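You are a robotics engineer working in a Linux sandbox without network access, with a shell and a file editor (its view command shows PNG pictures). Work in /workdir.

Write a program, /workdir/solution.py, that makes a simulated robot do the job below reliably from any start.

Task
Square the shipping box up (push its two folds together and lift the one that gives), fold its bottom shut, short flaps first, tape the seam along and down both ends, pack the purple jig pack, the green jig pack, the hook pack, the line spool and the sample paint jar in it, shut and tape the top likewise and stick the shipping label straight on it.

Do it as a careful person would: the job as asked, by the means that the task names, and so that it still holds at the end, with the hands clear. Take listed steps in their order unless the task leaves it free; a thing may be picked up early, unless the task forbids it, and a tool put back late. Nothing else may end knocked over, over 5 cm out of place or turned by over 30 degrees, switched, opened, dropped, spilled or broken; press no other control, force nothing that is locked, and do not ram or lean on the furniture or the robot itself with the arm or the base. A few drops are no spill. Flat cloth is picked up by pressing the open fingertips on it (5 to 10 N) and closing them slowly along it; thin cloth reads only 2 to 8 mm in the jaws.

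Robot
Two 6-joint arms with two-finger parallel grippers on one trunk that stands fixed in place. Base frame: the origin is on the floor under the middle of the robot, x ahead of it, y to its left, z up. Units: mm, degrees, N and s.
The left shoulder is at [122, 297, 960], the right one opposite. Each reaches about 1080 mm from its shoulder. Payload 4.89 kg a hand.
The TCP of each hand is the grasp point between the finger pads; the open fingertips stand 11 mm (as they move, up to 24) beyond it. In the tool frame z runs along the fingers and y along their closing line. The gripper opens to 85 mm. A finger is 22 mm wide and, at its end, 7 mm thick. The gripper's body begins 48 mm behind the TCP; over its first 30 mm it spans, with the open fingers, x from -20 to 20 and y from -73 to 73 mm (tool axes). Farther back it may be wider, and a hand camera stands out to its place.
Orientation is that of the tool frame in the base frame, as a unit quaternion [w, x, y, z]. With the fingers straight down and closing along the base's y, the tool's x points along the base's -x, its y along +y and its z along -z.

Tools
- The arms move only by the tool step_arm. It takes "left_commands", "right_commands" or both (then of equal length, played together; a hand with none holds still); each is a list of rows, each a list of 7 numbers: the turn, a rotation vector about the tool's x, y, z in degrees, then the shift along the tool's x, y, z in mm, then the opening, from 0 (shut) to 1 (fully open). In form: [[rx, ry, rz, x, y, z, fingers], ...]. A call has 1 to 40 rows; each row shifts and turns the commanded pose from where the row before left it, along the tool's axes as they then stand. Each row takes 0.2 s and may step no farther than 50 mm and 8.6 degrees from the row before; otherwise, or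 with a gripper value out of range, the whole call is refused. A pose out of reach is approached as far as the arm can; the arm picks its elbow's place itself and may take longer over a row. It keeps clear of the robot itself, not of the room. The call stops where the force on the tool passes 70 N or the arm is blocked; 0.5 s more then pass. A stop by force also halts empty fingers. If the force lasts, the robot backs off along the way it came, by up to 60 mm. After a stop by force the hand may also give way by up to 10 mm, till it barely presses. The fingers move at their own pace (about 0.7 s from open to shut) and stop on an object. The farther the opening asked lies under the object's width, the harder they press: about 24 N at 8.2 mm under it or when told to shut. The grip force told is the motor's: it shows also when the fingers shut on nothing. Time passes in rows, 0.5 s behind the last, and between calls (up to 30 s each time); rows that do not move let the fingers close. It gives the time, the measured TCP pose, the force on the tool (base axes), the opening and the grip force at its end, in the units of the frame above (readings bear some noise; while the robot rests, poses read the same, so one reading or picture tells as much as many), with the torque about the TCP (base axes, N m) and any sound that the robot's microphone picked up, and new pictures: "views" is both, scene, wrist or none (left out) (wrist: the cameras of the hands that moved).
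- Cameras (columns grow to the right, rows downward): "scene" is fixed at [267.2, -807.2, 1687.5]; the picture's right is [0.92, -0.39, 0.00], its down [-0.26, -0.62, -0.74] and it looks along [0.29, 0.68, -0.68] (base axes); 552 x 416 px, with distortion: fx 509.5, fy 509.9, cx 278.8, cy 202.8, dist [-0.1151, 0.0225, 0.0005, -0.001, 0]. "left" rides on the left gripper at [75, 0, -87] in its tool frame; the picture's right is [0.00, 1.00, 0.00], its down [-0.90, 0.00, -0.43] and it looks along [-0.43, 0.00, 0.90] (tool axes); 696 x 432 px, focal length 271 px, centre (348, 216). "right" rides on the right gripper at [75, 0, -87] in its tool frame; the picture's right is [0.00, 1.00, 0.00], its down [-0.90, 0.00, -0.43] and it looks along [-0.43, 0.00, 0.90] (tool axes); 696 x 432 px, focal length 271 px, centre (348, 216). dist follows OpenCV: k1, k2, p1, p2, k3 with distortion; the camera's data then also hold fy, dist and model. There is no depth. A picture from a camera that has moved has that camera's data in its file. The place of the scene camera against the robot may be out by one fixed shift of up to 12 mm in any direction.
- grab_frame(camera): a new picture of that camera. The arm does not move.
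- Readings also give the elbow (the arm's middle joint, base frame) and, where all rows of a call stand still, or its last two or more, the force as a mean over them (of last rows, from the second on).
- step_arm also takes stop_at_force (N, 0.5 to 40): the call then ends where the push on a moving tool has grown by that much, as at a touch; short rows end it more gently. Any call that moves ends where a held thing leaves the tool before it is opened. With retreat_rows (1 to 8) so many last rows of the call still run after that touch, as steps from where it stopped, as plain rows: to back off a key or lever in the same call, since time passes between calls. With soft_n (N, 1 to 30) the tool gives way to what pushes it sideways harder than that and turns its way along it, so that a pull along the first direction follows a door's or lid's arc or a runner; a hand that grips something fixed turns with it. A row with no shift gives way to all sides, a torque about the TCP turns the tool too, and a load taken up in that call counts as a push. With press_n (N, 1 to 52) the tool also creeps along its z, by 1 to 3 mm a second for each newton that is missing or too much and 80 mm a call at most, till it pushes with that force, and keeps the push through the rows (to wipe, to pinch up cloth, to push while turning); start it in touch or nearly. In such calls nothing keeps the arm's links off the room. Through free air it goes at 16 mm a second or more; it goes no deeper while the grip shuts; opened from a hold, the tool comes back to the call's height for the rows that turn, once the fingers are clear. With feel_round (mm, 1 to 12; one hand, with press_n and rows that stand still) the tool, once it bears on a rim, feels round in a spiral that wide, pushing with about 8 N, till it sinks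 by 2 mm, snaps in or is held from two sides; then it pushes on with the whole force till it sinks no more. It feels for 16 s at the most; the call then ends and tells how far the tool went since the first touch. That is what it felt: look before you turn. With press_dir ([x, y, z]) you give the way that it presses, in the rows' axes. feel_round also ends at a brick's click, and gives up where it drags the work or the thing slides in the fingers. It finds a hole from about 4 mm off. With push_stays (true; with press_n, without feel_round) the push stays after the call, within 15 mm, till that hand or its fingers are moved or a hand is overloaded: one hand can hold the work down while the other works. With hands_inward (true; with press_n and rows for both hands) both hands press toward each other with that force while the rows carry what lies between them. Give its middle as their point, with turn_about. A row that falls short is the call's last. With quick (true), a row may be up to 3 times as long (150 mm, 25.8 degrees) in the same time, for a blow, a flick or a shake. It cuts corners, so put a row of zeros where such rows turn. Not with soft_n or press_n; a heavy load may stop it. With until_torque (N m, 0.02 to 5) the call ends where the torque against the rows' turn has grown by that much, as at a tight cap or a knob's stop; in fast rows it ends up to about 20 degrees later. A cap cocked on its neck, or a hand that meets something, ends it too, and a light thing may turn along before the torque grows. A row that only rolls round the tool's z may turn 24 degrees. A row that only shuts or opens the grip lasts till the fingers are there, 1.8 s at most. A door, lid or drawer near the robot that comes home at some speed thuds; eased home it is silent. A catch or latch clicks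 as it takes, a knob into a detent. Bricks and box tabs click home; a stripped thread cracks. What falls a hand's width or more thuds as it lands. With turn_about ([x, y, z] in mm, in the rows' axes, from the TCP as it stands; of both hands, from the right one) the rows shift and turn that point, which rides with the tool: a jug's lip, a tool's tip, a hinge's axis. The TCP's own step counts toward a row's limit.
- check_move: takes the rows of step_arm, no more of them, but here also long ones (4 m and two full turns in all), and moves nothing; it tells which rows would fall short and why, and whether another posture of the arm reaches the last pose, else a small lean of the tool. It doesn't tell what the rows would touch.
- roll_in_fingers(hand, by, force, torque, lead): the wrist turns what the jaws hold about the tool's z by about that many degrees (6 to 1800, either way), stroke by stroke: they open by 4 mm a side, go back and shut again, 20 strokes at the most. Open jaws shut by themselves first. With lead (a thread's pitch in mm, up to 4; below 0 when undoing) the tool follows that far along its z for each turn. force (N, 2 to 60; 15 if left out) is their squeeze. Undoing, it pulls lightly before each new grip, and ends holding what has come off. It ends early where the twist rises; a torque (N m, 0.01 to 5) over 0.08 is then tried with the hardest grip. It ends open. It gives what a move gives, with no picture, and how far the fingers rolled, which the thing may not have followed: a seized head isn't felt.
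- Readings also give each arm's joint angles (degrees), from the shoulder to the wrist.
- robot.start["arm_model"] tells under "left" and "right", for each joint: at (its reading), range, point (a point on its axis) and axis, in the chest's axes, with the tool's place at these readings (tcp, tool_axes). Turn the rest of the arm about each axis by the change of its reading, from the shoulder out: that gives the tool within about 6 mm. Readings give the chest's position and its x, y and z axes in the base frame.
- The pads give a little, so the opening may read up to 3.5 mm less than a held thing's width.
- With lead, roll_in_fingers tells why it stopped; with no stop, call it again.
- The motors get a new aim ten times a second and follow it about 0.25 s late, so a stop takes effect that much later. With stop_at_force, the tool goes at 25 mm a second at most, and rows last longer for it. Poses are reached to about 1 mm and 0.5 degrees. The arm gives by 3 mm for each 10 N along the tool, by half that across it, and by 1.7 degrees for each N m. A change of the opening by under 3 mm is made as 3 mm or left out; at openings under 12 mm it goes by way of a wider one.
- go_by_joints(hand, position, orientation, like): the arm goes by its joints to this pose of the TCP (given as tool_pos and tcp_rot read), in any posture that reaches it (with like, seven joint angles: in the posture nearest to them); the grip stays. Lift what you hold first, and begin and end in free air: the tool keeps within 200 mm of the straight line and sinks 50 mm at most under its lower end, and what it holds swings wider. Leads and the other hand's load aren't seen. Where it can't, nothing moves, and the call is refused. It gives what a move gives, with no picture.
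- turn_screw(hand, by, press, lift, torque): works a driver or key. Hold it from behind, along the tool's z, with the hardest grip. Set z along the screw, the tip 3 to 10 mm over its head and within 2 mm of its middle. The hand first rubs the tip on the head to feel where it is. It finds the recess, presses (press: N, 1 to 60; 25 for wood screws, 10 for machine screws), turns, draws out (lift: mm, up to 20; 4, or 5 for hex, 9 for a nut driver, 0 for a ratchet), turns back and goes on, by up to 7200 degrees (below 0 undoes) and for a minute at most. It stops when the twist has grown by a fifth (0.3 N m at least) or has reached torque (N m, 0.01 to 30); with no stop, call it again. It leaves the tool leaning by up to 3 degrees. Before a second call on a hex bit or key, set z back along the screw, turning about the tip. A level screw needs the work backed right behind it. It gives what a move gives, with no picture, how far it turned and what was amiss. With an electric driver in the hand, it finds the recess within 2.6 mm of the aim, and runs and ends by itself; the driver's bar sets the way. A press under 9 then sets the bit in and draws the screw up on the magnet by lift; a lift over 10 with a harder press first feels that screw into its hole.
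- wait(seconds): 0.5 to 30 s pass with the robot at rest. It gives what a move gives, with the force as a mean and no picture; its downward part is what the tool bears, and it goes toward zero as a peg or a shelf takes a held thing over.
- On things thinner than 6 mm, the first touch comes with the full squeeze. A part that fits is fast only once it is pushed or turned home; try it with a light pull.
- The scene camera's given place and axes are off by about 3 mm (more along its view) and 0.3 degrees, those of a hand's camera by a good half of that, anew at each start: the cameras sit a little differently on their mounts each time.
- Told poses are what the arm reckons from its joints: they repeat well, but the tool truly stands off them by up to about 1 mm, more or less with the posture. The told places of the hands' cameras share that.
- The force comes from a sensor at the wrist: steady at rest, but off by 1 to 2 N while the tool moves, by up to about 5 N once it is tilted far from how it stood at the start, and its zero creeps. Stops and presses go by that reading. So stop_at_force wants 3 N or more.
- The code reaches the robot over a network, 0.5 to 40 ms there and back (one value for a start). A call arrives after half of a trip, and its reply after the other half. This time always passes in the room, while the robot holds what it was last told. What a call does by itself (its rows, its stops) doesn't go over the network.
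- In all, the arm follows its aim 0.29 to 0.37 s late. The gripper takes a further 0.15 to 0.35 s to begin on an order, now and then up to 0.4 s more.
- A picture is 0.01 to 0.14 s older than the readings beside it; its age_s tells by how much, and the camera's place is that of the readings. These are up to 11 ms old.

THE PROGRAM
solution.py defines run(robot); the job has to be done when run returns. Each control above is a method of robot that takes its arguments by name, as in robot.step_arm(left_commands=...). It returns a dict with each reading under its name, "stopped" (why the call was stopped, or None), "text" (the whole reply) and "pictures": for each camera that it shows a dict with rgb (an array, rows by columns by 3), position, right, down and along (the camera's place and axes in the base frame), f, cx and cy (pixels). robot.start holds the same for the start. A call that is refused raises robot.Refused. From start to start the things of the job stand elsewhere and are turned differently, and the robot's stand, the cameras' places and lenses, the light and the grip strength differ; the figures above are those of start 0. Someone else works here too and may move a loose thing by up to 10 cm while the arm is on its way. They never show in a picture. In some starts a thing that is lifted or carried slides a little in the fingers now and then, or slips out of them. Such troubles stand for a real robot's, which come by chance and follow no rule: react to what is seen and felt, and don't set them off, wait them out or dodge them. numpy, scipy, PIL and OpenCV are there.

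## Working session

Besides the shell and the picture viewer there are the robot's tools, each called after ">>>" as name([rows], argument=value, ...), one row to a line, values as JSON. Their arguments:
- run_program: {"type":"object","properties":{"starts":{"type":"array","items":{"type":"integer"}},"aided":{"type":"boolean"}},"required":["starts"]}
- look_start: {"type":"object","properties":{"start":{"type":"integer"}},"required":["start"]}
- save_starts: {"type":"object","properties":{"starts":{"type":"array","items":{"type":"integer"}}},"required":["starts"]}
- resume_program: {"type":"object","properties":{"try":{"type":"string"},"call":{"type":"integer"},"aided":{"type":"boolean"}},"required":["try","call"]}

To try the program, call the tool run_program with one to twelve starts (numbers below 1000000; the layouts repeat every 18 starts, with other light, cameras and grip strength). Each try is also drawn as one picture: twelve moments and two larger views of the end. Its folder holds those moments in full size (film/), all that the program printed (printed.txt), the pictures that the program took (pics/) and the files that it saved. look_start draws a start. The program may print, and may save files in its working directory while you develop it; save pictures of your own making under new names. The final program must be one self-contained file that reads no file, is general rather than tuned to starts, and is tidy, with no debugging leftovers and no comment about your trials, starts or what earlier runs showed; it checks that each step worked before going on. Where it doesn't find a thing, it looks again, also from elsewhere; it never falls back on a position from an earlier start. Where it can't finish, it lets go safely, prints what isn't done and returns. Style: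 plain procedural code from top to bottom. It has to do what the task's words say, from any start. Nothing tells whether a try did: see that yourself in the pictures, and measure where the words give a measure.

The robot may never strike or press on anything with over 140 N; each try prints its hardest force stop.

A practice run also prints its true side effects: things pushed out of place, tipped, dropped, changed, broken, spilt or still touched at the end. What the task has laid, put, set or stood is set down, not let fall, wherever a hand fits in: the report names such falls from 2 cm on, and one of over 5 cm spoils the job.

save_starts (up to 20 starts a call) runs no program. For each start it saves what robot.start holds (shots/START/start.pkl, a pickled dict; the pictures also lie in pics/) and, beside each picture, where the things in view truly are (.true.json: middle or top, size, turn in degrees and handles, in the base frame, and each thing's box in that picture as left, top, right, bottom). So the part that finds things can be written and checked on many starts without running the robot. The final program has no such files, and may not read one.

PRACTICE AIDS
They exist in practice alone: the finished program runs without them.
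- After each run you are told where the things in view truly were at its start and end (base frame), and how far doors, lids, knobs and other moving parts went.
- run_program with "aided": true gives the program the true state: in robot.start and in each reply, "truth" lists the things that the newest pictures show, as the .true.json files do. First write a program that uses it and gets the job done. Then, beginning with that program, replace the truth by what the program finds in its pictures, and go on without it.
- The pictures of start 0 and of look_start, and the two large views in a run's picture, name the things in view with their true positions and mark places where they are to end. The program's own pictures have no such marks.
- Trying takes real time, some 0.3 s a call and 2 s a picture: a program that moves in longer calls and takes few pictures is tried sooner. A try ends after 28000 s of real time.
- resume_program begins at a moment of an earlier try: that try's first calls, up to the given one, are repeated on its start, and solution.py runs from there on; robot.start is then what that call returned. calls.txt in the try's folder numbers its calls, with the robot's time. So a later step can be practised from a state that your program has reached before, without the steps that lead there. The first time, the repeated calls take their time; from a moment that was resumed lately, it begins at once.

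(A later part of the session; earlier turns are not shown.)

View /tmp/m_scene0.png

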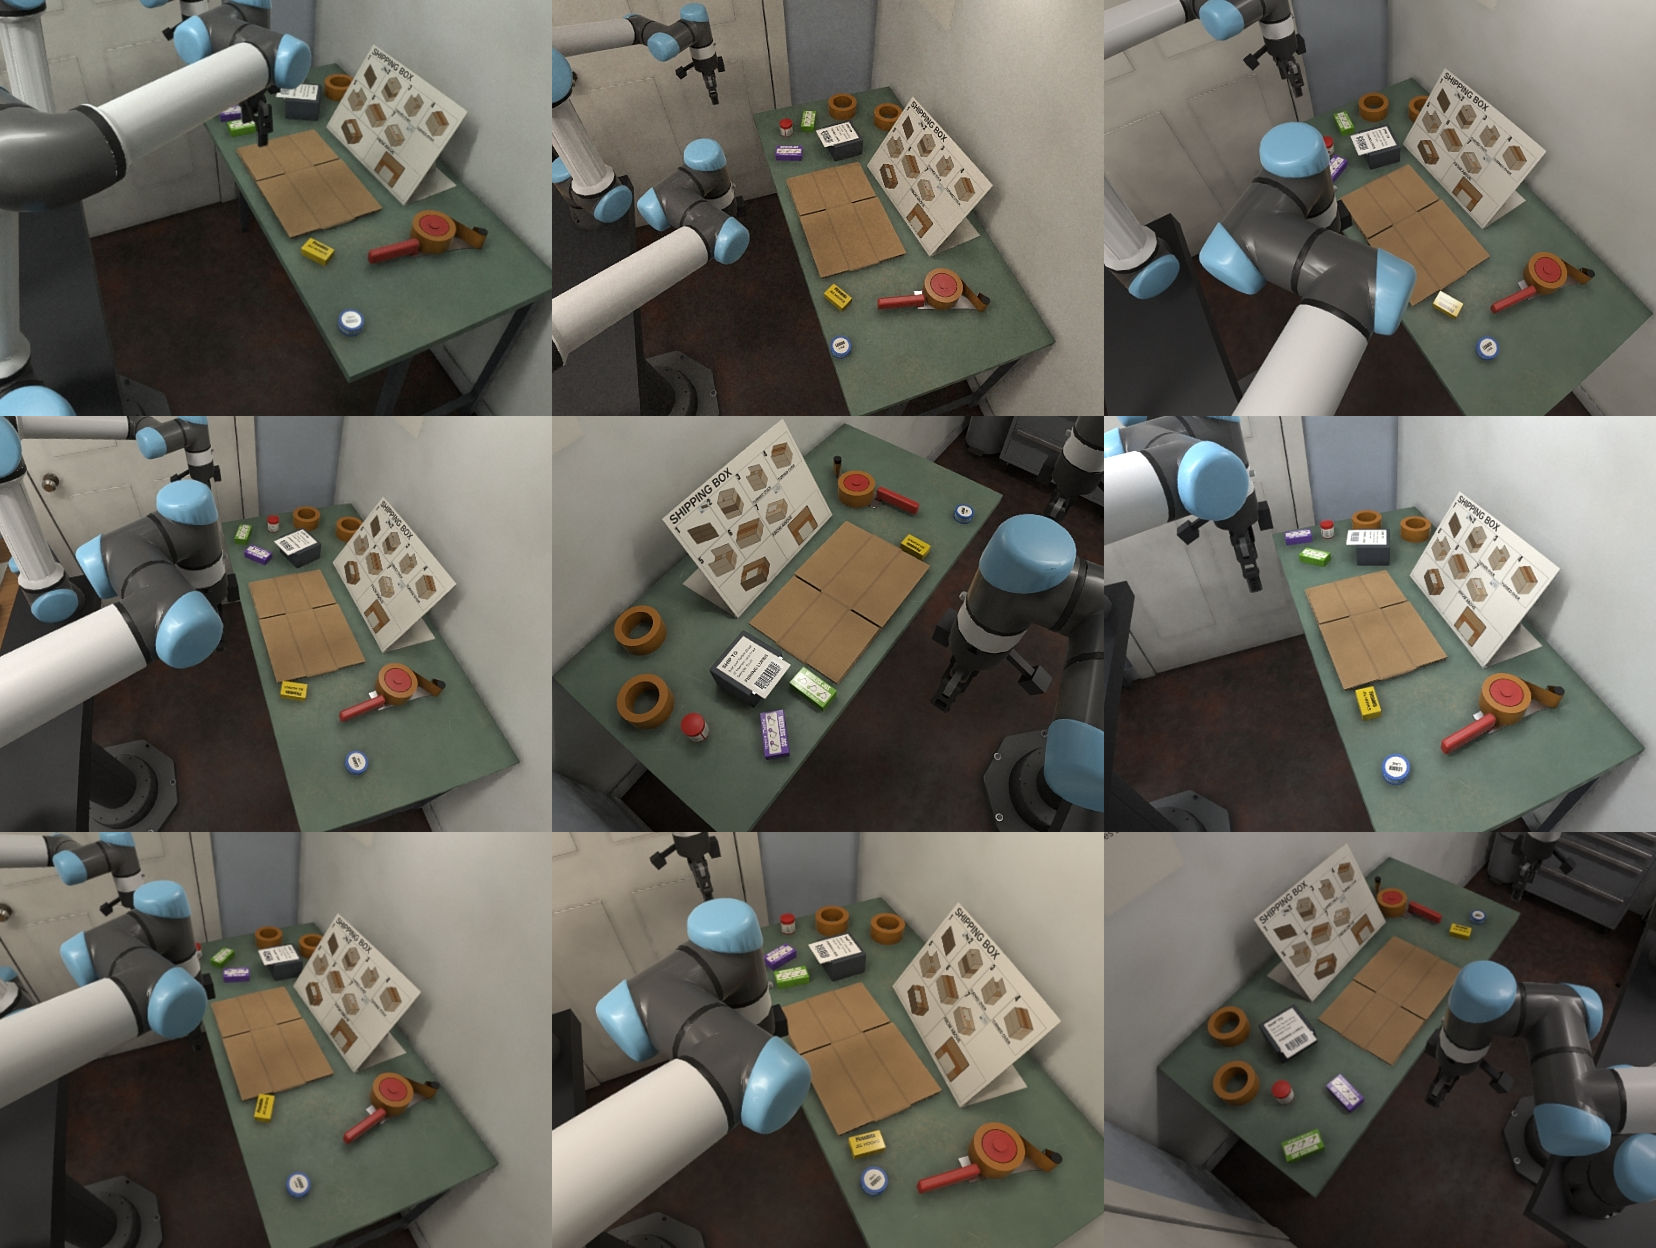

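View /tmp/m_scene1.png

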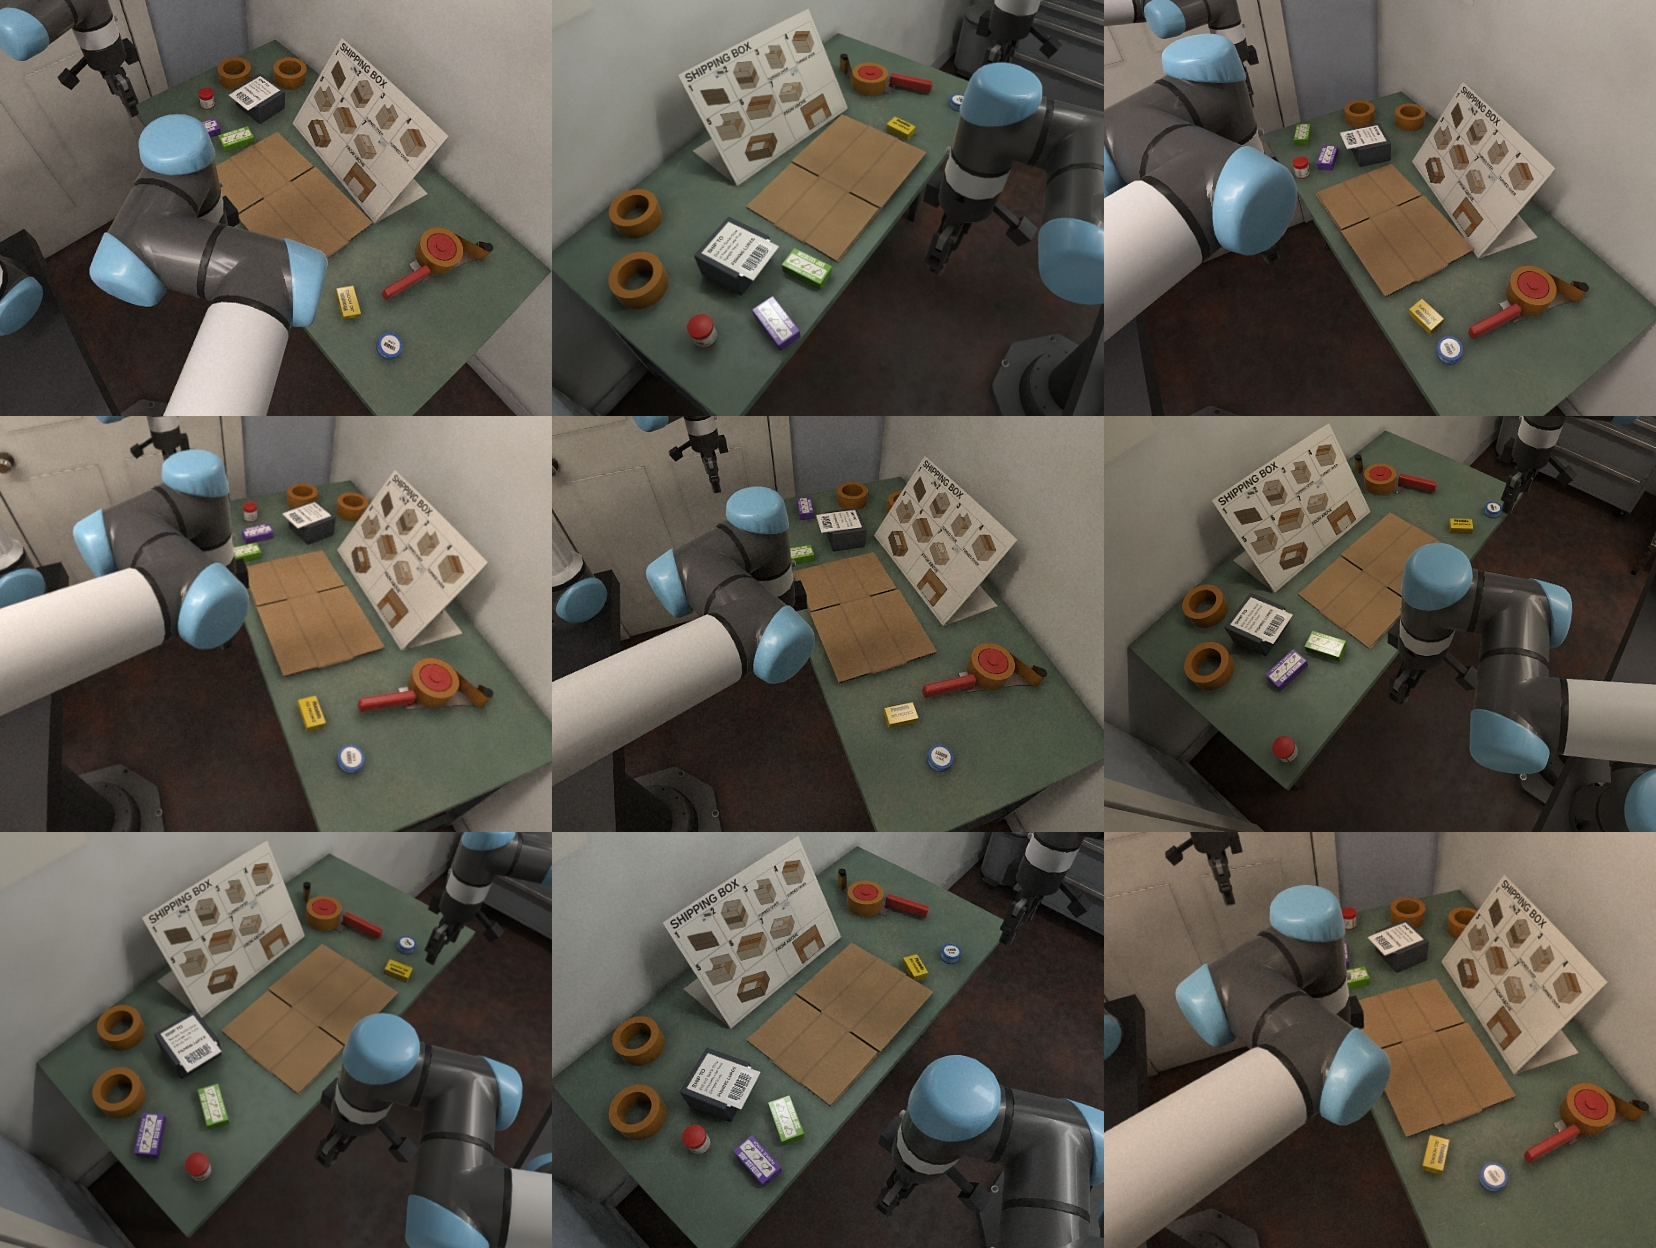

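```bash
mkdir -p /workdir/dev; cd /workdir; cat > dev/lib0.py <<'E'
import numpy as np, json, time
from scipy.spatial.transform import Rotation as Rot, Slerp
from PIL import Image
import cv2
S = {}
def quat_R(q): return Rot.from_quat([q[1],q[2],q[3],q[0]]).as_matrix()
def R_quat(R):
    q=Rot.from_matrix(R).as_quat(); return [float(q[3]),float(q[0]),float(q[1]),float(q[2])]
def unit(v):
    v=np.asarray(v,float); return v/np.linalg.norm(v)
def frame(z,x=None,y=None):
    z=unit(z)
    if x is not None:
        x=np.asarray(x,float); x=unit(x-z*(x@z)); y=np.cross(z,x)
    else:
        y=np.asarray(y,float); y=unit(y-z*(y@z)); x=np.cross(y,z)
    return np.column_stack([x,y,z])
def rot(axis,deg): return Rot.from_rotvec(unit(axis)*np.radians(deg)).as_matrix()
DOWN=frame([0,0,-1],x=[-1,0,0])
def init(robot):
    S['robot']=robot; S['r']=robot.start; S['cmd']={}; S['open']={}
    for h in('left','right'):
        S['cmd'][h]=pose(h); S['open'][h]=min(1.0,robot.start[h+'_opening']/85)
def pose(h):
    r=S['r']; return np.array(r[h+'_tool_pos'],float),quat_R(r[h+'_tcp_rot'])
def interp(a,b,t):
    rv=Rot.from_matrix(a[1].T@b[1]).as_rotvec()
    return a[0]+(b[0]-a[0])*t,a[1]@Rot.from_rotvec(rv*t).as_matrix()
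def nrows(a,b,step,turn):
    return max(1,int(np.ceil(np.linalg.norm(b[0]-a[0])/step)),int(np.ceil(np.degrees(Rot.from_matrix(a[1].T@b[1]).magnitude())/turn)))
def rows_of(start,path,op):
    rows=[];p,R=start
    for k,(q,Q) in enumerate(path):
        rows.append([*map(float,np.degrees(Rot.from_matrix(R.T@Q).as_rotvec())),*map(float,R.T@(q-p)),float(op)])
        p,R=q,Q
    return rows
def play(paths,views=None,**kw):
    n=max(len(p) for p in paths.values())
    for i in range(0,n,40):
        args={}
        for h,p in paths.items():
            p=list(p)+[p[-1]]*(n-len(p)); seg=p[i:i+40]
            args[h+'_commands']=rows_of(S['cmd'][h],seg,S['open'][h]); S['cmd'][h]=seg[-1]
        if views and i+40>=n: args['views']=views
        S['r']=r=S['robot'].step_arm(**args,**kw)
        if r['stopped']:
            print('STOP',r['stopped'])
            for h in paths: S['cmd'][h]=pose(h)
            break
    return r
def go(left=None,right=None,step=40,turn=7,**kw):
    T={h:(np.array(t[0],float),t[1]) for h,t in(('left',left),('right',right)) if t is not None}
    n=max(nrows(S['cmd'][h],t,step,turn) for h,t in T.items())
    return play({h:[interp(S['cmd'][h],t,(k+1)/n) for k in range(n)] for h,t in T.items()},**kw)
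def show(tag=''):
    r=S['r']
    print(tag,'t',r['time_s'])
    for h in('left','right'):
        p,R=pose(h);c=S['cmd'][h]
        print('  ',h,p,'err',(p-c[0]).round(1),round(np.degrees(Rot.from_matrix(R.T@c[1]).magnitude()),1),'F',r[h+'_contact_force'],'T',r[h+'_torque'],'o',r[h+'_opening'],r[h+'_grip_force'],'J',r[h+'_joint angles'])
def cam_pose(campos,target,up):
    al=unit(np.array(target,float)-np.array(campos,float)); up=np.array(up,float)
    dn=unit(-(up-al*(up@al))); rt=np.cross(dn,al)
    Ct=np.column_stack([[0,1,0],[-0.903,0,-0.43],[-0.43,0,0.903]]); Ct/=np.linalg.norm(Ct,axis=0)
    R=np.column_stack([rt,dn,al])@Ct.T
    return np.array(campos,float)-R@np.array([75,0,-87.]),R
E
cat > dev/e1.py <<'E'
def run(robot):
    init(robot)
    print(robot.start.get('truth'))
    print([a for a in dir(robot) if not a.startswith('_')])
    r=go(left=([600,560,1100],DOWN),right=([560,-200,1100],DOWN),views='both');show()
    print(r['text']); print(r.keys())
    # camera ahead of the hand
    FW=frame([0,0,-1],x=[1,0,0])
    r=go(right=([700,-200,1000],DOWN),left=([760,540,1000],DOWN),views='wrist');show()
    r=go(right=([800,-200,900],DOWN),left=([860,540,900],DOWN),views='wrist');show()
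    r=go(right=([880,-200,860],DOWN),views='wrist');show()
    r=go(right=([700,-200,1000],DOWN),left=([700,540,1000],DOWN));show()
    r=go(left=cam_pose([760,200,1000],[1000,200,870],[-1,0,-1]),views='both');show()
    r=go(left=cam_pose([830,120,1000],[1030,120,880],[-1,0,-1]),views='wrist');show()
    r=go(left=cam_pose([830,290,1000],[1030,290,880],[-1,0,-1]),views='wrist');show()
E
cat dev/lib0.py dev/e1.py > solution.py
```

```text
(no output)
```

>>> run_program(starts=[0], aided=true)

```text
start 0: the program ran to its end; ended at 18 s after 8 calls; force stops 0; side effects: none; picture: runs/002_start0/film.png
truly, at the start (base frame, mm): shipping box middle [774.0, 290.0, 742.0], turned -90.0 degrees; jig pack middle [697.0, 589.0, 754.0], turned 168.0 degrees; shipping box inside top [734.0, 290.0, 833.0], turned -90.0 degrees; jig pack middle [698.0, 499.0, 754.0], turned -4.0 degrees; hook pack middle [681.0, -78.0, 752.0], turned -58.0 degrees; line spool middle [656.0, -291.0, 752.0], turned 163.0 degrees; sample paint jar middle [837.0, 708.0, 767.0], turned 7.0 degrees; shipping label middle [909.0, 542.0, 815.0], turned -121.0 degrees; shipping box left bottom flap middle [687.0, 320.0, 749.0], turned to 0.0 degrees (shut 90.0, open 0.0); shipping box front bottom flap middle [683.0, 290.0, 742.0], turned to 0.0 degrees (shut 90.0, open 0.0); shipping box back bottom flap middle [683.0, 110.0, 752.0], turned to 0.0 degrees (shut 90.0, open 0.0); shipping box right bottom flap middle [687.0, 80.0, 745.0], turned to -0.0 degrees (shut 90.0, open 0.0); shipping box left wall middle [774.0, 320.0, 749.0], turned to 2.0 degrees (shut 90.0, open 0.0); label feeder middle [924.0, 533.0, 777.0], turned -121.0 degrees; shipping box right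 wall middle [774.0, 80.0, 745.0], turned to 2.0 degrees (shut 90.0, open 0.0); shipping box back wall middle [774.0, 110.0, 752.0], turned to 178.0 degrees (shut 90.0, open 0.0)
truly, at the end (base frame, mm): jig pack middle [697.0, 589.0, 754.0], turned 168.0 degrees; shipping box inside top [734.0, 290.0, 833.0], turned -90.0 degrees; jig pack middle [698.0, 499.0, 754.0], turned -4.0 degrees; hook pack middle [681.0, -78.0, 752.0], turned -58.0 degrees; line spool middle [656.0, -291.0, 752.0], turned 163.0 degrees; sample paint jar middle [837.0, 708.0, 767.0], turned 7.0 degrees; shipping label middle [909.0, 542.0, 815.0], turned -121.0 degrees; shipping leaflet middle [1060.0, 202.0, 873.0], turned -87.0 degrees; shipping box left top flap middle [861.0, 320.0, 749.0], turned to 0.0 degrees (shut 90.0, open 0.0); shipping box front top flap middle [865.0, 290.0, 742.0], turned to 0.0 degrees (shut 90.0, open 0.0); shipping box left wall middle [774.0, 320.0, 749.0], turned to 2.0 degrees (shut 90.0, open 0.0); shipping box back top flap middle [865.0, 110.0, 752.0], turned to 0.0 degrees (shut 90.0, open 0.0); label feeder middle [924.0, 533.0, 777.0], turned -121.0 degrees; shipping box right top flap middle [861.0, 80.0, 745.0], turned to -0.0 degrees (shut 90.0, open 0.0); shipping box back wall middle [774.0, 110.0, 752.0], turned to 178.0 degrees (shut 90.0, open 0.0); shipping box left bottom flap middle [687.0, 320.0, 749.0], turned to 0.0 degrees (shut 90.0, open 0.0)
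truly, parts that move: shipping box left bottom flap turns from 90 (shut) to 0 (open) degrees: 0 at the start, 0 to 0 on the way, 0 at the end; shipping box front bottom flap turns from 90 (shut) to 0 (open) degrees: 0 at the start, 0 to 0 on the way, 0 at the end; shipping box back bottom flap turns from 90 (shut) to 0 (open) degrees: 0 at the start, 0 to 0 on the way, 0 at the end; shipping box right bottom flap turns from 90 (shut) to 0 (open) degrees: -0 at the start, -0 to -0 on the way, -0 at the end; shipping box left wall turns from 90 (shut) to 0 (open) degrees: 2 at the start, 2 to 2 on the way, 2 at the end; shipping box right wall turns from 90 (shut) to 0 (open) degrees: 2 at the start, 2 to 2 on the way, 2 at the end; shipping box back wall turns from 90 (shut) to 0 (open) degrees: 178 at the start, 178 to 178 on the way, 178 at the end; shipping box left top flap turns from 90 (shut) to 0 (open) degrees: 0 at the start, 0 to 0 on the way, 0 at the end
t_elbow', 'right_tool_pos', 'right_tcp_rot', 'right_contact_force', 'right_torque', 'right_opening', 'right_grip_force', 'right_joint angles', 'right_elbow', "left joints allow a turn about the tool's z of", "right joints allow a turn about the tool's z of", 'chest position', 'chest axes', 'truth', 'pictures'])
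 t 4.5
   left [ 759.6  539.7 1001.2] err [-0.4 -0.3  1.2] 0.0 F [-0.5, 0.1, -0.5] T [-0.02, -0.07, 0.01] o 85.1 0.1 J [-20.6, 30.2, 0.0, 72.2, 102.4, 90.0, -20.6]
   right [ 699.9 -199.7  999.7] err [-0.1  0.3 -0.3] 0.1 F [-0.3, -0.2, 0.2] T [0.02, -0.04, 0.0] o 85.1 0.1 J [7.6, 25.7, 0.0, 79.3, 105.1, 90.0, 7.6]
 t 6.1
   left [859.3 539.9 900.5] err [-0.7 -0.1  0.5] 0.2 F [-0.6, -0.4, 0.3] T [0.04, -0.1, 0.01] o 85.1 0.0 J [-18.1, 48.4, 0.0, 56.2, 104.5, 90.0, -18.1]
   right [ 799.9 -200.3  899.7] err [-0.1 -0.3 -0.3] 0.0 F [-0.9, 0.3, 0.1] T [-0.06, -0.14, 0.0] o 85.1 0.1 J [6.5, 43.0, 0.0, 66.2, 109.2, 90.0, 6.5]
 t 7.4
   left [859.3 540.  900.4] err [-0.7  0.   0.4] 0.0 F [-0.9, -0.1, -0.2] T [0.01, -0.12, 0.02] o 85.1 0.1 J [-18.1, 48.4, 0.0, 56.4, 104.8, 90.0, -18.1]
   right [ 879.2 -199.6  859.5] err [-0.8  0.4 -0.5] 0.0 F [0.0, 0.3, 0.2] T [-0.04, -0.01, 0.0] o 85.1 0.1 J [6.0, 57.0, 0.0, 46.3, 103.2, 90.0, 5.9]
 t 10.2
   left [ 700.7  540.6 1000.5] err [0.7 0.6 0.5] 0.0 F [0.0, -0.3, -0.2] T [0.04, -0.01, 0.01] o 85.1 0.0 J [-22.5, 22.4, 0.0, 84.0, 106.4, 90.0, -22.6]
   right [ 699.5 -200.1  999.7] err [-0.5 -0.1 -0.3] 0.1 F [-0.2, -0.5, -0.6] T [0.07, -0.03, 0.0] o 85.1 0.0 J [7.5, 25.7, 0.0, 79.3, 105.1, 90.0, 7.5]
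 t 13.8
   left [871.7 201.  974.7] err [-0.2  1.   0.8] 0.3 F [0.9, -0.9, -3.2] T [-0.03, -0.19, 0.18] o 85.1 0.0 J [7.2, 38.3, 0.0, 79.6, 153.9, 94.4, 5.8]
   right [ 699.5 -199.8  999.7] err [-0.5  0.2 -0.3] 0.1 F [0.1, -0.3, -0.4] T [0.05, 0.02, 0.0] o 85.1 0.1 J [7.6, 25.7, 0.0, 79.3, 105.1, 90.0, 7.6]
 t 15.1
   left [940.  120.1 969.8] err [-0.6  0.1  0.8] 0.3 F [0.8, -0.5, -2.3] T [-0.08, -0.11, 0.12] o 85.1 0.0 J [12.3, 51.4, 0.0, 54.7, 139.2, 96.9, 10.4]
   right [ 699.5 -200.2  999.7] err [-0.5 -0.2 -0.3] 0.1 F [-0.1, -0.4, -0.2] T [0.05, -0.02, -0.01] o 85.1 0.1 J [7.6, 25.7, 0.0, 79.4, 105.1, 90.0, 7.6]
 t 17.7
   left [940.9 289.1 969.8] err [ 0.3 -0.9  0.8] 0.1 F [0.6, -0.6, -2.9] T [-0.04, -0.19, 0.13] o 85.1 0.0 J [-0.2, 44.8, 0.0, 67.0, 145.4, 90.0, -0.2]
   right [ 699.4 -200.1  999.7] err [-0.6 -0.1 -0.3] 0.1 F [0.2, 0.3, 0.0] T [-0.04, 0.02, 0.0] o 85.1 0.0 J [7.5, 25.6, 0.0, 79.4, 105.1, 90.0, 7.5]
```

```bash
cd /workdir; ls runs/002_start0 runs/002_start0/pics; cat runs/002_start0/printed.txt | cut -c1-400 | sed -n 2,45p; cat runs/002_start0/calls.txt | cut -c1-200
```

```text
runs/002_start0:
calls.txt
film
film.png
pics
printed.txt
solution.py

runs/002_start0/pics:
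000_left.json
000_left.png
000_right.json
000_right.png
000_scene.json
000_scene.png
001_left.json
001_left.png
001_right.json
001_right.png
001_scene.json
001_scene.png
002_left.json
002_left.png
002_right.json
002_right.png
003_left.json
003_left.png
003_right.json
003_right.png
004_right.json
004_right.png
007_left.json
007_left.png
007_scene.json
007_scene.png
008_left.json
008_left.png
009_left.json
009_left.png
['Refused', 'start']
 t 1.9
   left [ 600.3  560.3 1099.8] err [ 0.3  0.3 -0.2] 0.1 F [0.1, -0.2, -0.3] T [0.02, 0.02, -0.01] o 85.1 0.0 J [-28.5, 7.0, 0.0, 88.8, 95.8, 90.0, -28.5]
   right [ 559.6 -200.5 1099.9] err [-0.4 -0.5 -0.1] 0.3 F [-0.3, 0.4, -0.2] T [-0.07, -0.03, -0.01] o 85.1 0.0 J [9.4, 5.2, 0.0, 90.9, 96.2, 89.8, 9.4]
time_s: 1.9
left_tool_pos: [600.3, 560.3, 1099.8]
left_tcp_rot: [0.0, 0.001, 1.0, 0.0]
left_contact_force: [0.1, -0.2, -0.3]
left_torque: [0.02, 0.02, -0.01]
left_opening: 85.1
left_grip_force: 0.0
left_joint angles: [-28.5, 7.0, 0.0, 88.8, 95.8, 90.0, -28.5]
left_elbow: [109.0, 438.1, 1382.0]
right_tool_pos: [559.6, -200.5, 1099.9]
right_tcp_rot: [0.001, 0.0, 1.0, 0.002]
right_contact_force: [-0.3, 0.4, -0.2]
right_torque: [-0.07, -0.03, -0.01]
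right_opening: 85.1
right_grip_force: 0.0
right_joint angles: [9.4, 5.2, 0.0, 90.9, 96.2, 89.8, 9.4]
right_elbow: [97.1, -406.9, 1383.2]
left joints allow a turn about the tool's z of: [140.0, -200.0]
right joints allow a turn about the tool's z of: [160.0, -180.0]
chest position: [-0.1, -0.2, 959.9]
chest axes: [[1.0, -0.0001, 0.0], [0.0001, 1.0, 0.0], [0.0, 0.0, 1.0]]
dict_keys(['stopped', 'text', 'time_s', 'left_tool_pos', 'left_tcp_rot', 'left_contact_force', 'left_torque', 'left_opening', 'left_grip_force', 'left_joint angles', 'left_elbow', 'right_tool_pos', 'right_tcp_rot', 'right_contact_force', 'right_torque', 'right_opening', 'right_grip_force', 'right_joint angles', 'right_elbow', "left joints allow a turn about the tool's z of", "right joints allow a 
 t 4.5
   left [ 759.6  539.7 1001.2] err [-0.4 -0.3  1.2] 0.0 F [-0.5, 0.1, -0.5] T [-0.02, -0.07, 0.01] o 85.1 0.1 J [-20.6, 30.2, 0.0, 72.2, 102.4, 90.0, -20.6]
   right [ 699.9 -199.7  999.7] err [-0.1  0.3 -0.3] 0.1 F [-0.3, -0.2, 0.2] T [0.02, -0.04, 0.0] o 85.1 0.1 J [7.6, 25.7, 0.0, 79.3, 105.1, 90.0, 7.6]
 t 6.1
   left [859.3 539.9 900.5] err [-0.7 -0.1  0.5] 0.2 F [-0.6, -0.4, 0.3] T [0.04, -0.1, 0.01] o 85.1 0.0 J [-18.1, 48.4, 0.0, 56.2, 104.5, 90.0, -18.1]
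   right [ 799.9 -200.3  899.7] err [-0.1 -0.3 -0.3] 0.0 F [-0.9, 0.3, 0.1] T [-0.06, -0.14, 0.0] o 85.1 0.1 J [6.5, 43.0, 0.0, 66.2, 109.2, 90.0, 6.5]
 t 7.4
   left [859.3 540.  900.4] err [-0.7  0.   0.4] 0.0 F [-0.9, -0.1, -0.2] T [0.01, -0.12, 0.02] o 85.1 0.1 J [-18.1, 48.4, 0.0, 56.4, 104.8, 90.0, -18.1]
   right [ 879.2 -199.6  859.5] err [-0.8  0.4 -0.5] 0.0 F [0.0, 0.3, 0.2] T [-0.04, -0.01, 0.0] o 85.1 0.1 J [6.0, 57.0, 0.0, 46.3, 103.2, 90.0, 5.9]
 t 10.2
   left [ 700.7  540.6 1000.5] err [0.7 0.6 0.5] 0.0 F [0.0, -0.3, -0.2] T [0.04, -0.01, 0.01] o 85.1 0.0 J [-22.5, 22.4, 0.0, 84.0, 106.4, 90.0, -22.6]
   right [ 699.5 -200.1  999.7] err [-0.5 -0.1 -0.3] 0.1 F [-0.2, -0.5, -0.6] T [0.07, -0.03, 0.0] o 85.1 0.0 J [7.5, 25.7, 0.0, 79.3, 105.1, 90.0, 7.5]
 t 13.8
   left [871.7 201.  974.7] err [-0.2  1.   0.8] 0.3 F [0.9, -0.9, -3.2] T [-0.03, -0.19, 0.18] o 85.1 0.0 J [7.2, 38.3, 0.0, 79.6, 153.9, 94.4, 5.8]
   right [ 699.5 -199.8  999.7] err [-0.5  0.2 -0.3] 0.1 F [0.1, -0.3, -0.4] T [0.05, 0.02, 0.0] o 85.1 0.1 J [7.6, 25.7, 0.0, 79.3, 105.1, 90.0, 7.6]
 t 15.1
   left [940.  120.1 969.8] err [-0.6  0.1  0.8] 0.3 F [0.8, -0.5, -2.3] T [-0.08, -0.11, 0.12] o 85.1 0.0 J [12.3, 51.4, 0.0, 54.7, 139.2, 96.9, 10.4]
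   right [ 699.5 -200.2  999.7] err [-0.5 -0.2 -0.3] 0.1 F [-0.1, -0.4, -0.2] T [0.05, -0.02, -0.01] o 85.1 0.1 J [7.6, 25.7, 0.0, 79.4, 105.1, 90.0, 7.6]
1 1.9 s step_arm
2 4.5 s step_arm
3 6.1 s step_arm
4 7.4 s step_arm
5 10.2 s step_arm
6 13.8 s step_arm
7 15.1 s step_arm
8 17.7 s step_arm
```

```bash
cd /workdir; cat > dev/mont.py <<'E'
import sys,numpy as np
from PIL import Image, ImageDraw
# usage: mont.py out cols scale files...   (file may have :x0,y0,x1,y1 crop; suffix :r rotates 180)
out=sys.argv[1];cols=int(sys.argv[2]);sc=float(sys.argv[3]);ims=[]
for f in sys.argv[4:]:
    parts=f.split(':'); im=Image.open(parts[0]).convert('RGB')
    for p in parts[1:]:
        if p=='r': im=im.rotate(180)
        else: im=im.crop(tuple(int(v) for v in p.split(',')))
    im=im.resize((int(im.width*sc),int(im.height*sc)),Image.LANCZOS)
    ImageDraw.Draw(im).text((3,3),parts[0].split('/')[-1],fill=(255,255,0))
    ims.append(im)
W=max(i.width for i in ims);H=max(i.height for i in ims);rows=(len(ims)+cols-1)//cols
o=Image.new('RGB',(W*cols,H*rows))
for k,i in enumerate(ims): o.paste(i,(k%cols*W,k//cols*H))
o.save(out)
E
P=runs/002_start0/pics; python3 dev/mont.py /tmp/a.png 2 1.3 $P/007_left.png:r $P/008_left.png:r $P/009_left.png:r $P/003_left.png $P/003_right.png $P/004_right.png
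```

```text
(no output)
```

View /tmp/a.png

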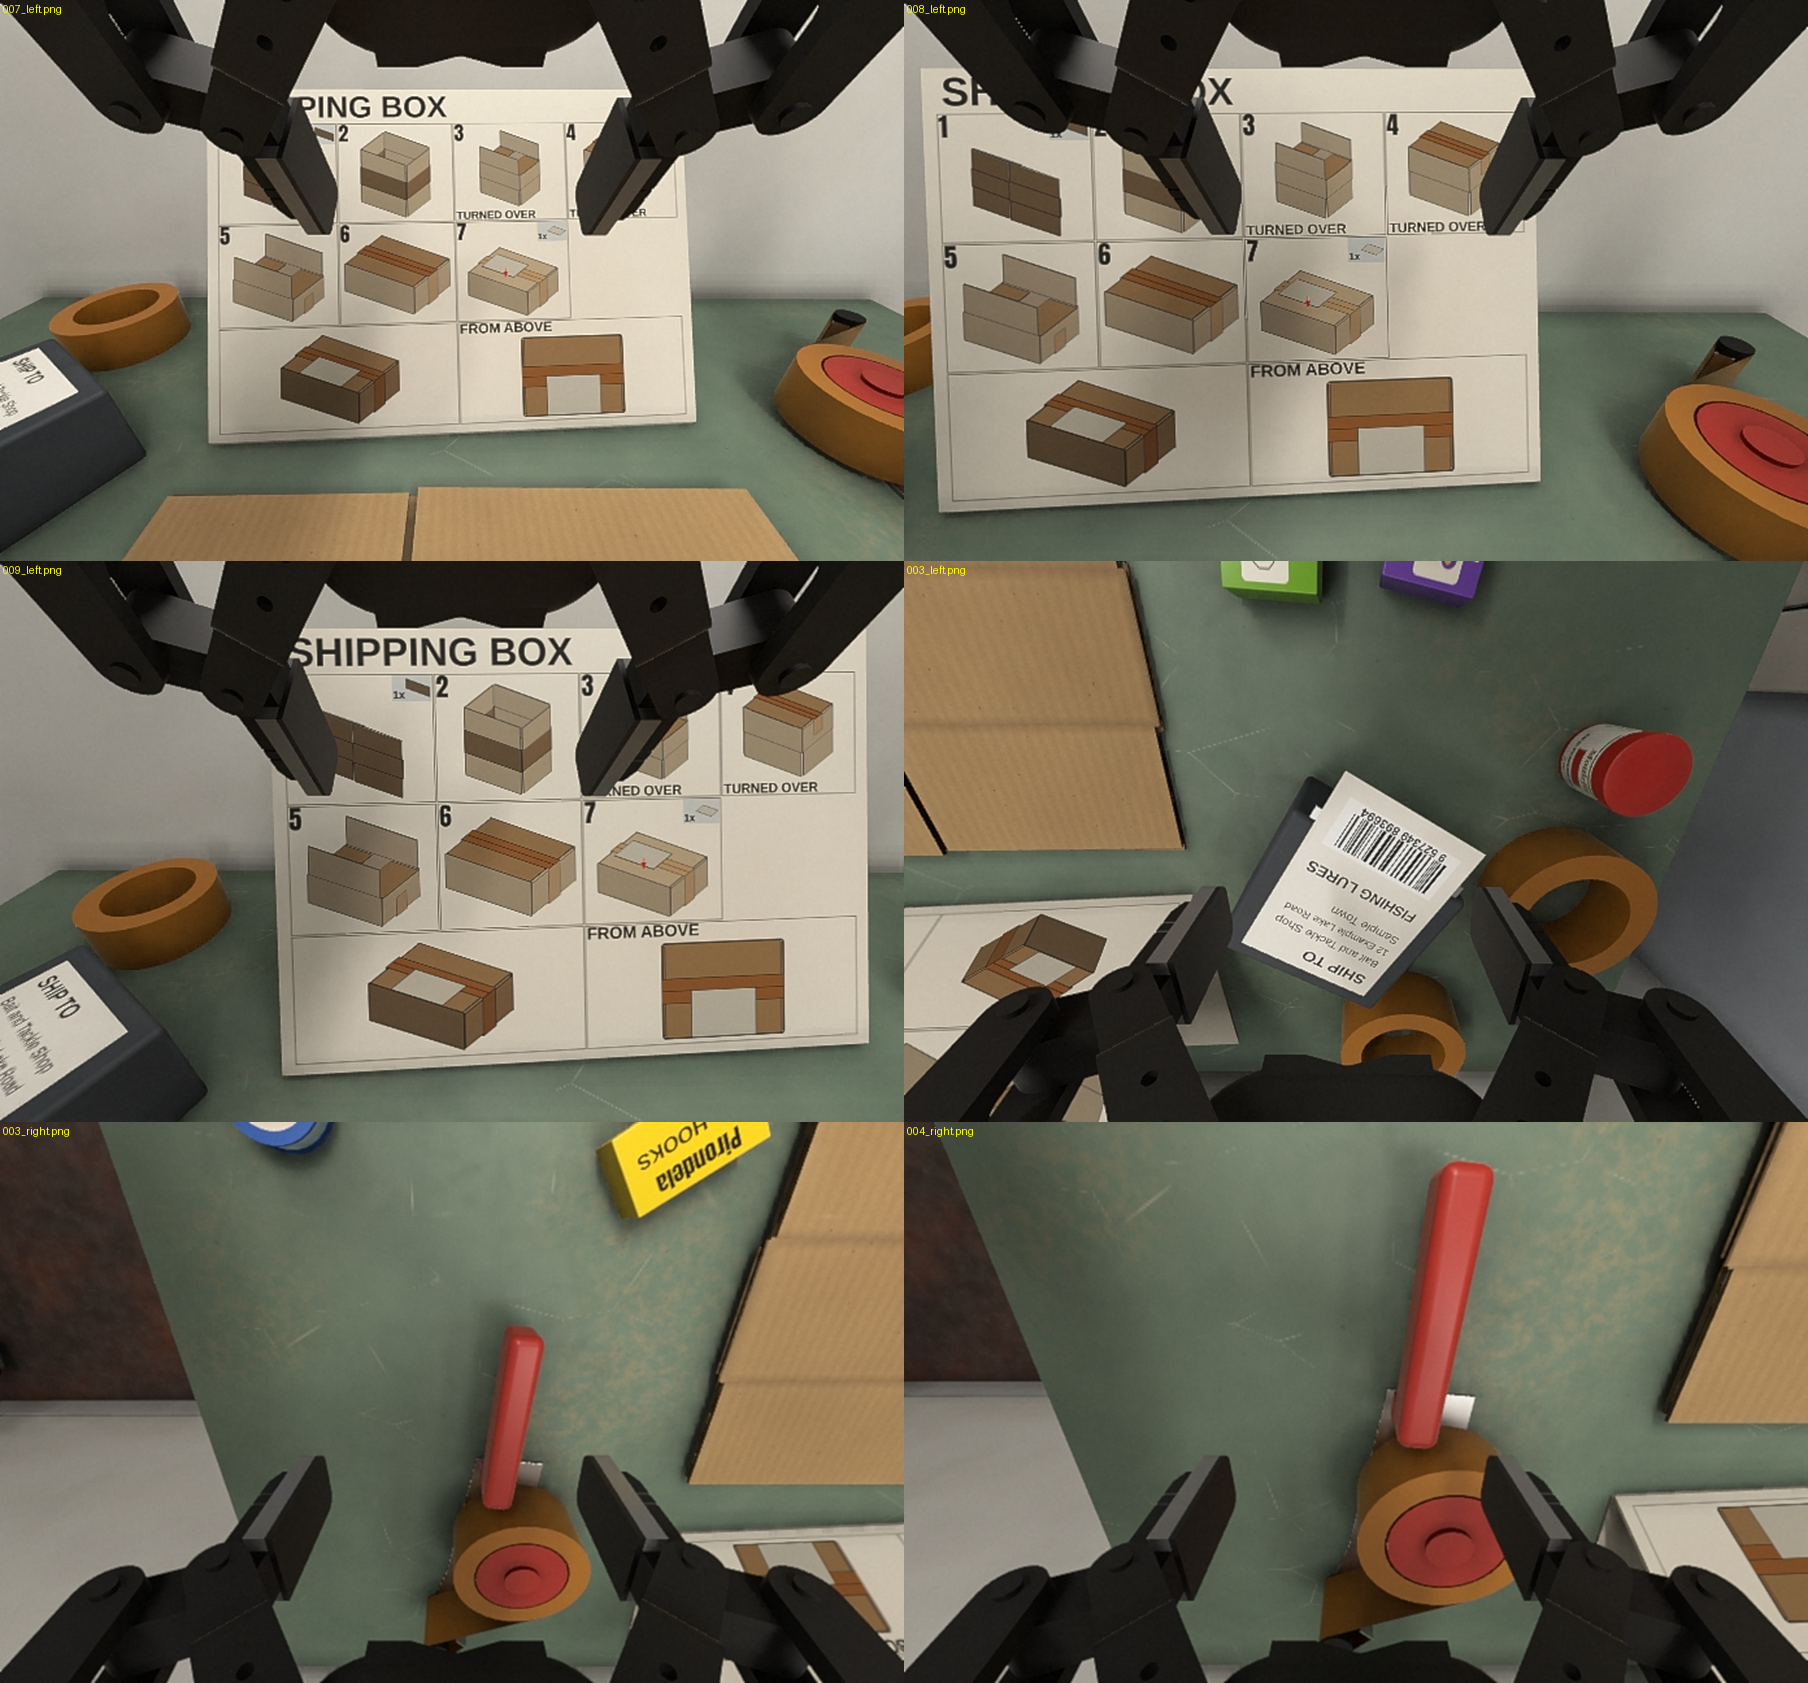

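```bash
cd /workdir; cat > dev/e2.py <<'E'
def look(h,cp,tg,up):
    r=go(**{h:cam_pose(cp,tg,up)},views='wrist');show()
    print([ (t['name'],t) for t in r['truth'] if 'tape' in t['name'] or 'gun' in t['name']])
def run(robot):
    init(robot)
    go(right=([700,-200,1000],DOWN))
    look('right',[990,-215,960],[960,-215,740],[-1,0,0])
    look('right',[1040,-215,930],[1040,-215,740],[-1,0,0])
    look('right',[960,-400,900],[980,-250,720],[0,-1,0])
    look('right',[1040,-380,870],[1040,-280,740],[0,-1,0])
    look('right',[900,-360,870],[930,-260,740],[0,-1,0])
    go(right=([850,-200,1000],DOWN))
    look('right',[860,-60,900],[930,-160,740],[-1,1,0])
    go(right=([700,-200,1000],DOWN))
    look('right',[800,-100,870],[800,-50,740],[0,-1,0])
    go(right=([600,-200,1000],DOWN))
    look('left',[850,620,930],[880,580,800],[-1,1,0])
    look('left',[760,620,860],[860,560,760],[-1,0.6,0])
    go(left=([700,560,1000],DOWN))
    look('left',[780,480,880],[780,430,740],[0,1,0])
    go(left=([600,500,1000],DOWN))
    look('left',[520,300,850],[620,300,720],[-1,0,0])
    look('left',[520,80,850],[620,80,720],[-1,0,0])
E
cat dev/lib0.py dev/e2.py > solution.py
```

```text
(no output)
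```

>>> run_program(starts=[0], aided=true)

```text
start 0: the program ran to its end; ended at 43 s after 18 calls; force stops 0; side effects: none; picture: runs/003_start0/film.png
truly, at the start (base frame, mm): shipping box middle [774.0, 290.0, 742.0], turned -90.0 degrees; jig pack middle [697.0, 589.0, 754.0], turned 168.0 degrees; shipping box inside top [734.0, 290.0, 833.0], turned -90.0 degrees; jig pack middle [698.0, 499.0, 754.0], turned -4.0 degrees; hook pack middle [681.0, -78.0, 752.0], turned -58.0 degrees; line spool middle [656.0, -291.0, 752.0], turned 163.0 degrees; sample paint jar middle [837.0, 708.0, 767.0], turned 7.0 degrees; shipping label middle [909.0, 542.0, 815.0], turned -121.0 degrees; shipping box left bottom flap middle [687.0, 320.0, 749.0], turned to 0.0 degrees (shut 90.0, open 0.0); shipping box front bottom flap middle [683.0, 290.0, 742.0], turned to 0.0 degrees (shut 90.0, open 0.0); shipping box back bottom flap middle [683.0, 110.0, 752.0], turned to 0.0 degrees (shut 90.0, open 0.0); shipping box right bottom flap middle [687.0, 80.0, 745.0], turned to -0.0 degrees (shut 90.0, open 0.0); shipping box left wall middle [774.0, 320.0, 749.0], turned to 2.0 degrees (shut 90.0, open 0.0); label feeder middle [924.0, 533.0, 777.0], turned -121.0 degrees; shipping box right wall middle [774.0, 80.0, 745.0], turned to 2.0 degrees (shut 90.0, open 0.0); shipping box back wall middle [774.0, 110.0, 752.0], turned to 178.0 degrees (shut 90.0, open 0.0)
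truly, at the end (base frame, mm): jig pack middle [697.0, 589.0, 754.0], turned 168.0 degrees; shipping box inside top [734.0, 290.0, 833.0], turned -90.0 degrees; jig pack middle [698.0, 499.0, 754.0], turned -4.0 degrees; hook pack middle [681.0, -78.0, 752.0], turned -58.0 degrees; line spool middle [656.0, -291.0, 752.0], turned 163.0 degrees; sample paint jar middle [837.0, 708.0, 767.0], turned 7.0 degrees; shipping label middle [899.0, 550.0, 815.0], turned -110.0 degrees; shipping box back bottom flap middle [683.0, 110.0, 752.0], turned to 0.0 degrees (shut 90.0, open 0.0); shipping box right bottom flap middle [687.0, 80.0, 745.0], turned to -0.0 degrees (shut 90.0, open 0.0); shipping box right wall middle [774.0, 80.0, 745.0], turned to 2.0 degrees (shut 90.0, open 0.0); shipping box back wall middle [774.0, 110.0, 752.0], turned to 178.0 degrees (shut 90.0, open 0.0); shipping box front bottom flap middle [683.0, 290.0, 742.0], turned to 0.0 degrees (shut 90.0, open 0.0); shipping box right top flap middle [861.0, 80.0, 745.0], turned to -0.0 degrees (shut 90.0, open 0.0); shipping box left bottom flap middle [687.0, 320.0, 749.0], turned to 0.0 degrees (shut 90.0, open 0.0); shipping box back top flap middle [865.0, 110.0, 752.0], turned to 0.0 degrees (shut 90.0, open 0.0); shipping box left wall middle [774.0, 320.0, 749.0], turned to 2.0 degrees (shut 90.0, open 0.0)
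truly, parts that move: shipping box left bottom flap turns from 90 (shut) to 0 (open) degrees: 0 at the start, 0 to 0 on the way, 0 at the end; shipping box front bottom flap turns from 90 (shut) to 0 (open) degrees: 0 at the start, 0 to 0 on the way, 0 at the end; shipping box back bottom flap turns from 90 (shut) to 0 (open) degrees: 0 at the start, 0 to 0 on the way, 0 at the end; shipping box right bottom flap turns from 90 (shut) to 0 (open) degrees: -0 at the start, -0 to -0 on the way, -0 at the end; shipping box left wall turns from 90 (shut) to 0 (open) degrees: 2 at the start, 2 to 2 on the way, 2 at the end; shipping box right wall turns from 90 (shut) to 0 (open) degrees: 2 at the start, 2 to 2 on the way, 2 at the end; shipping box back wall turns from 90 (shut) to 0 (open) degrees: 178 at the start, 178 to 178 on the way, 178 at the end; shipping box right top flap turns from 90 (shut) to 0 (open) degrees: -0 at the start, -0 to -0 on the way, -0 at the end
6.6, 7.9, 0.0, 103.6, 111.5, 90.0, -26.7]
   right [600.2 -24.6 834.2] err [-199.8    7.3   56.7] 9.2 F [-0.6, 0.2, 0.0] T [-0.03, -0.1, -0.01] o 85.1 0.0 J [27.7, 33.8, 0.0, 96.0, 135.8, 98.3, -62.4]
[]
 t 28.4
   left [894.6 568.1 837.2] err [ 0.3 -0.5 -0.1] 0.2 F [0.0, -0.1, 0.4] T [0.01, -0.01, -0.02] o 85.1 0.0 J [-18.4, 61.9, 0.0, 38.9, 95.9, 92.7, -63.3]
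   right [ 367.1 -193.2 1020.9] err [-232.9    6.8   20.9] 9.4 F [0.0, -0.2, -0.5] T [0.03, -0.02, -0.01] o 85.1 0.1 J [17.7, -20.7, 0.0, 127.5, 115.8, 92.7, 17.5]
[('spare tape roll', {'name': 'spare tape roll', 'centre': [947.0, 700.0, 764.0], 'size': [112.0, 112.0, 48.0], 'yaw': -90.0, 'tilt': 0, 'foot_top_z': [740.0, 788.0]}), ('spare tape roll', {'name': 'spare tape roll', 'centre': [1097.0, 585.0, 764.0], 'size': [112.0, 112.0, 48.0], 'yaw': -90.0, 'tilt': 0, 'foot_top_z': [740.0, 788.0]})]
 t 30.1
   left [853.4 572.8 825.8] err [ 4.4  6.2 14.9] 1.6 F [14.4, 13.4, 20.5] T [0.19, -0.04, 0.13] o 86.7 1.9 J [-26.4, 46.5, 0.0, 80.0, 141.6, 70.2, -54.8]
   right [ 366.8 -193.1 1021.1] err [-233.2    6.9   21.1] 9.4 F [0.1, 0.2, -0.2] T [-0.02, 0.0, -0.02] o 85.1 0.1 J [17.7, -20.6, 0.0, 127.5, 115.8, 92.7, 17.5]
[('spare tape roll', {'name': 'spare tape roll', 'centre': [947.0, 700.0, 764.0], 'size': [112.0, 112.0, 48.0], 'yaw': -90.0, 'tilt': 0, 'foot_top_z': [740.0, 788.0]}), ('spare tape roll', {'name': 'spare tape roll', 'centre': [1097.0, 585.0, 764.0], 'size': [112.0, 112.0, 48.0], 'yaw': -90.0, 'tilt': 0, 'foot_top_z': [740.0, 788.0]})]
 t 35.5
   left [779.8 414.  786. ] err [-0.2 -0.2  0.1] 0.1 F [-0.4, -0.1, 0.4] T [-0.01, -0.04, 0.03] o 85.1 0.1 J [-8.3, 44.3, 0.0, 83.1, 128.2, 95.7, -98.5]
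   right [ 366.9 -193.3 1021.1] err [-233.1    6.7   21.1] 9.3 F [0.3, 0.1, -0.5] T [0.0, 0.03, 0.0] o 85.1 0.0 J [17.7, -20.7, 0.0, 127.5, 115.7, 92.7, 17.5]
[]
 t 41.1
   left [611.3 299.9 781.3] err [-0.3 -0.1  0.6] 0.3 F [0.0, 0.2, -0.5] T [-0.08, -0.02, 0.04] o 85.1 0.0 J [-1.6, 28.1, 0.0, 121.3, 161.4, 89.7, -1.8]
   right [ 366.9 -193.4 1021.1] err [-233.1    6.6   21.1] 9.4 F [0.3, -0.2, -0.5] T [0.02, 0.01, 0.0] o 85.1 0.1 J [17.7, -20.7, 0.0, 127.5, 115.7, 92.7, 17.5]
[]
 t 43.0
   left [610.9  79.4 780.6] err [-0.7 -0.6 -0.1] 0.3 F [0.3, 0.0, -0.8] T [-0.06, 0.02, 0.03] o 85.1 0.0 J [21.5, 35.8, 0.0, 105.7, 152.6, 94.4, 20.8]
   right [ 366.9 -193.4 1021. ] err [-233.1    6.6   21. ] 9.3 F [0.3, -0.2, -0.3] T [0.03, 0.02, -0.01] o 85.1 0.1 J [17.7, -20.7, 0.0, 127.5, 115.7, 92.7, 17.5]
[]
```

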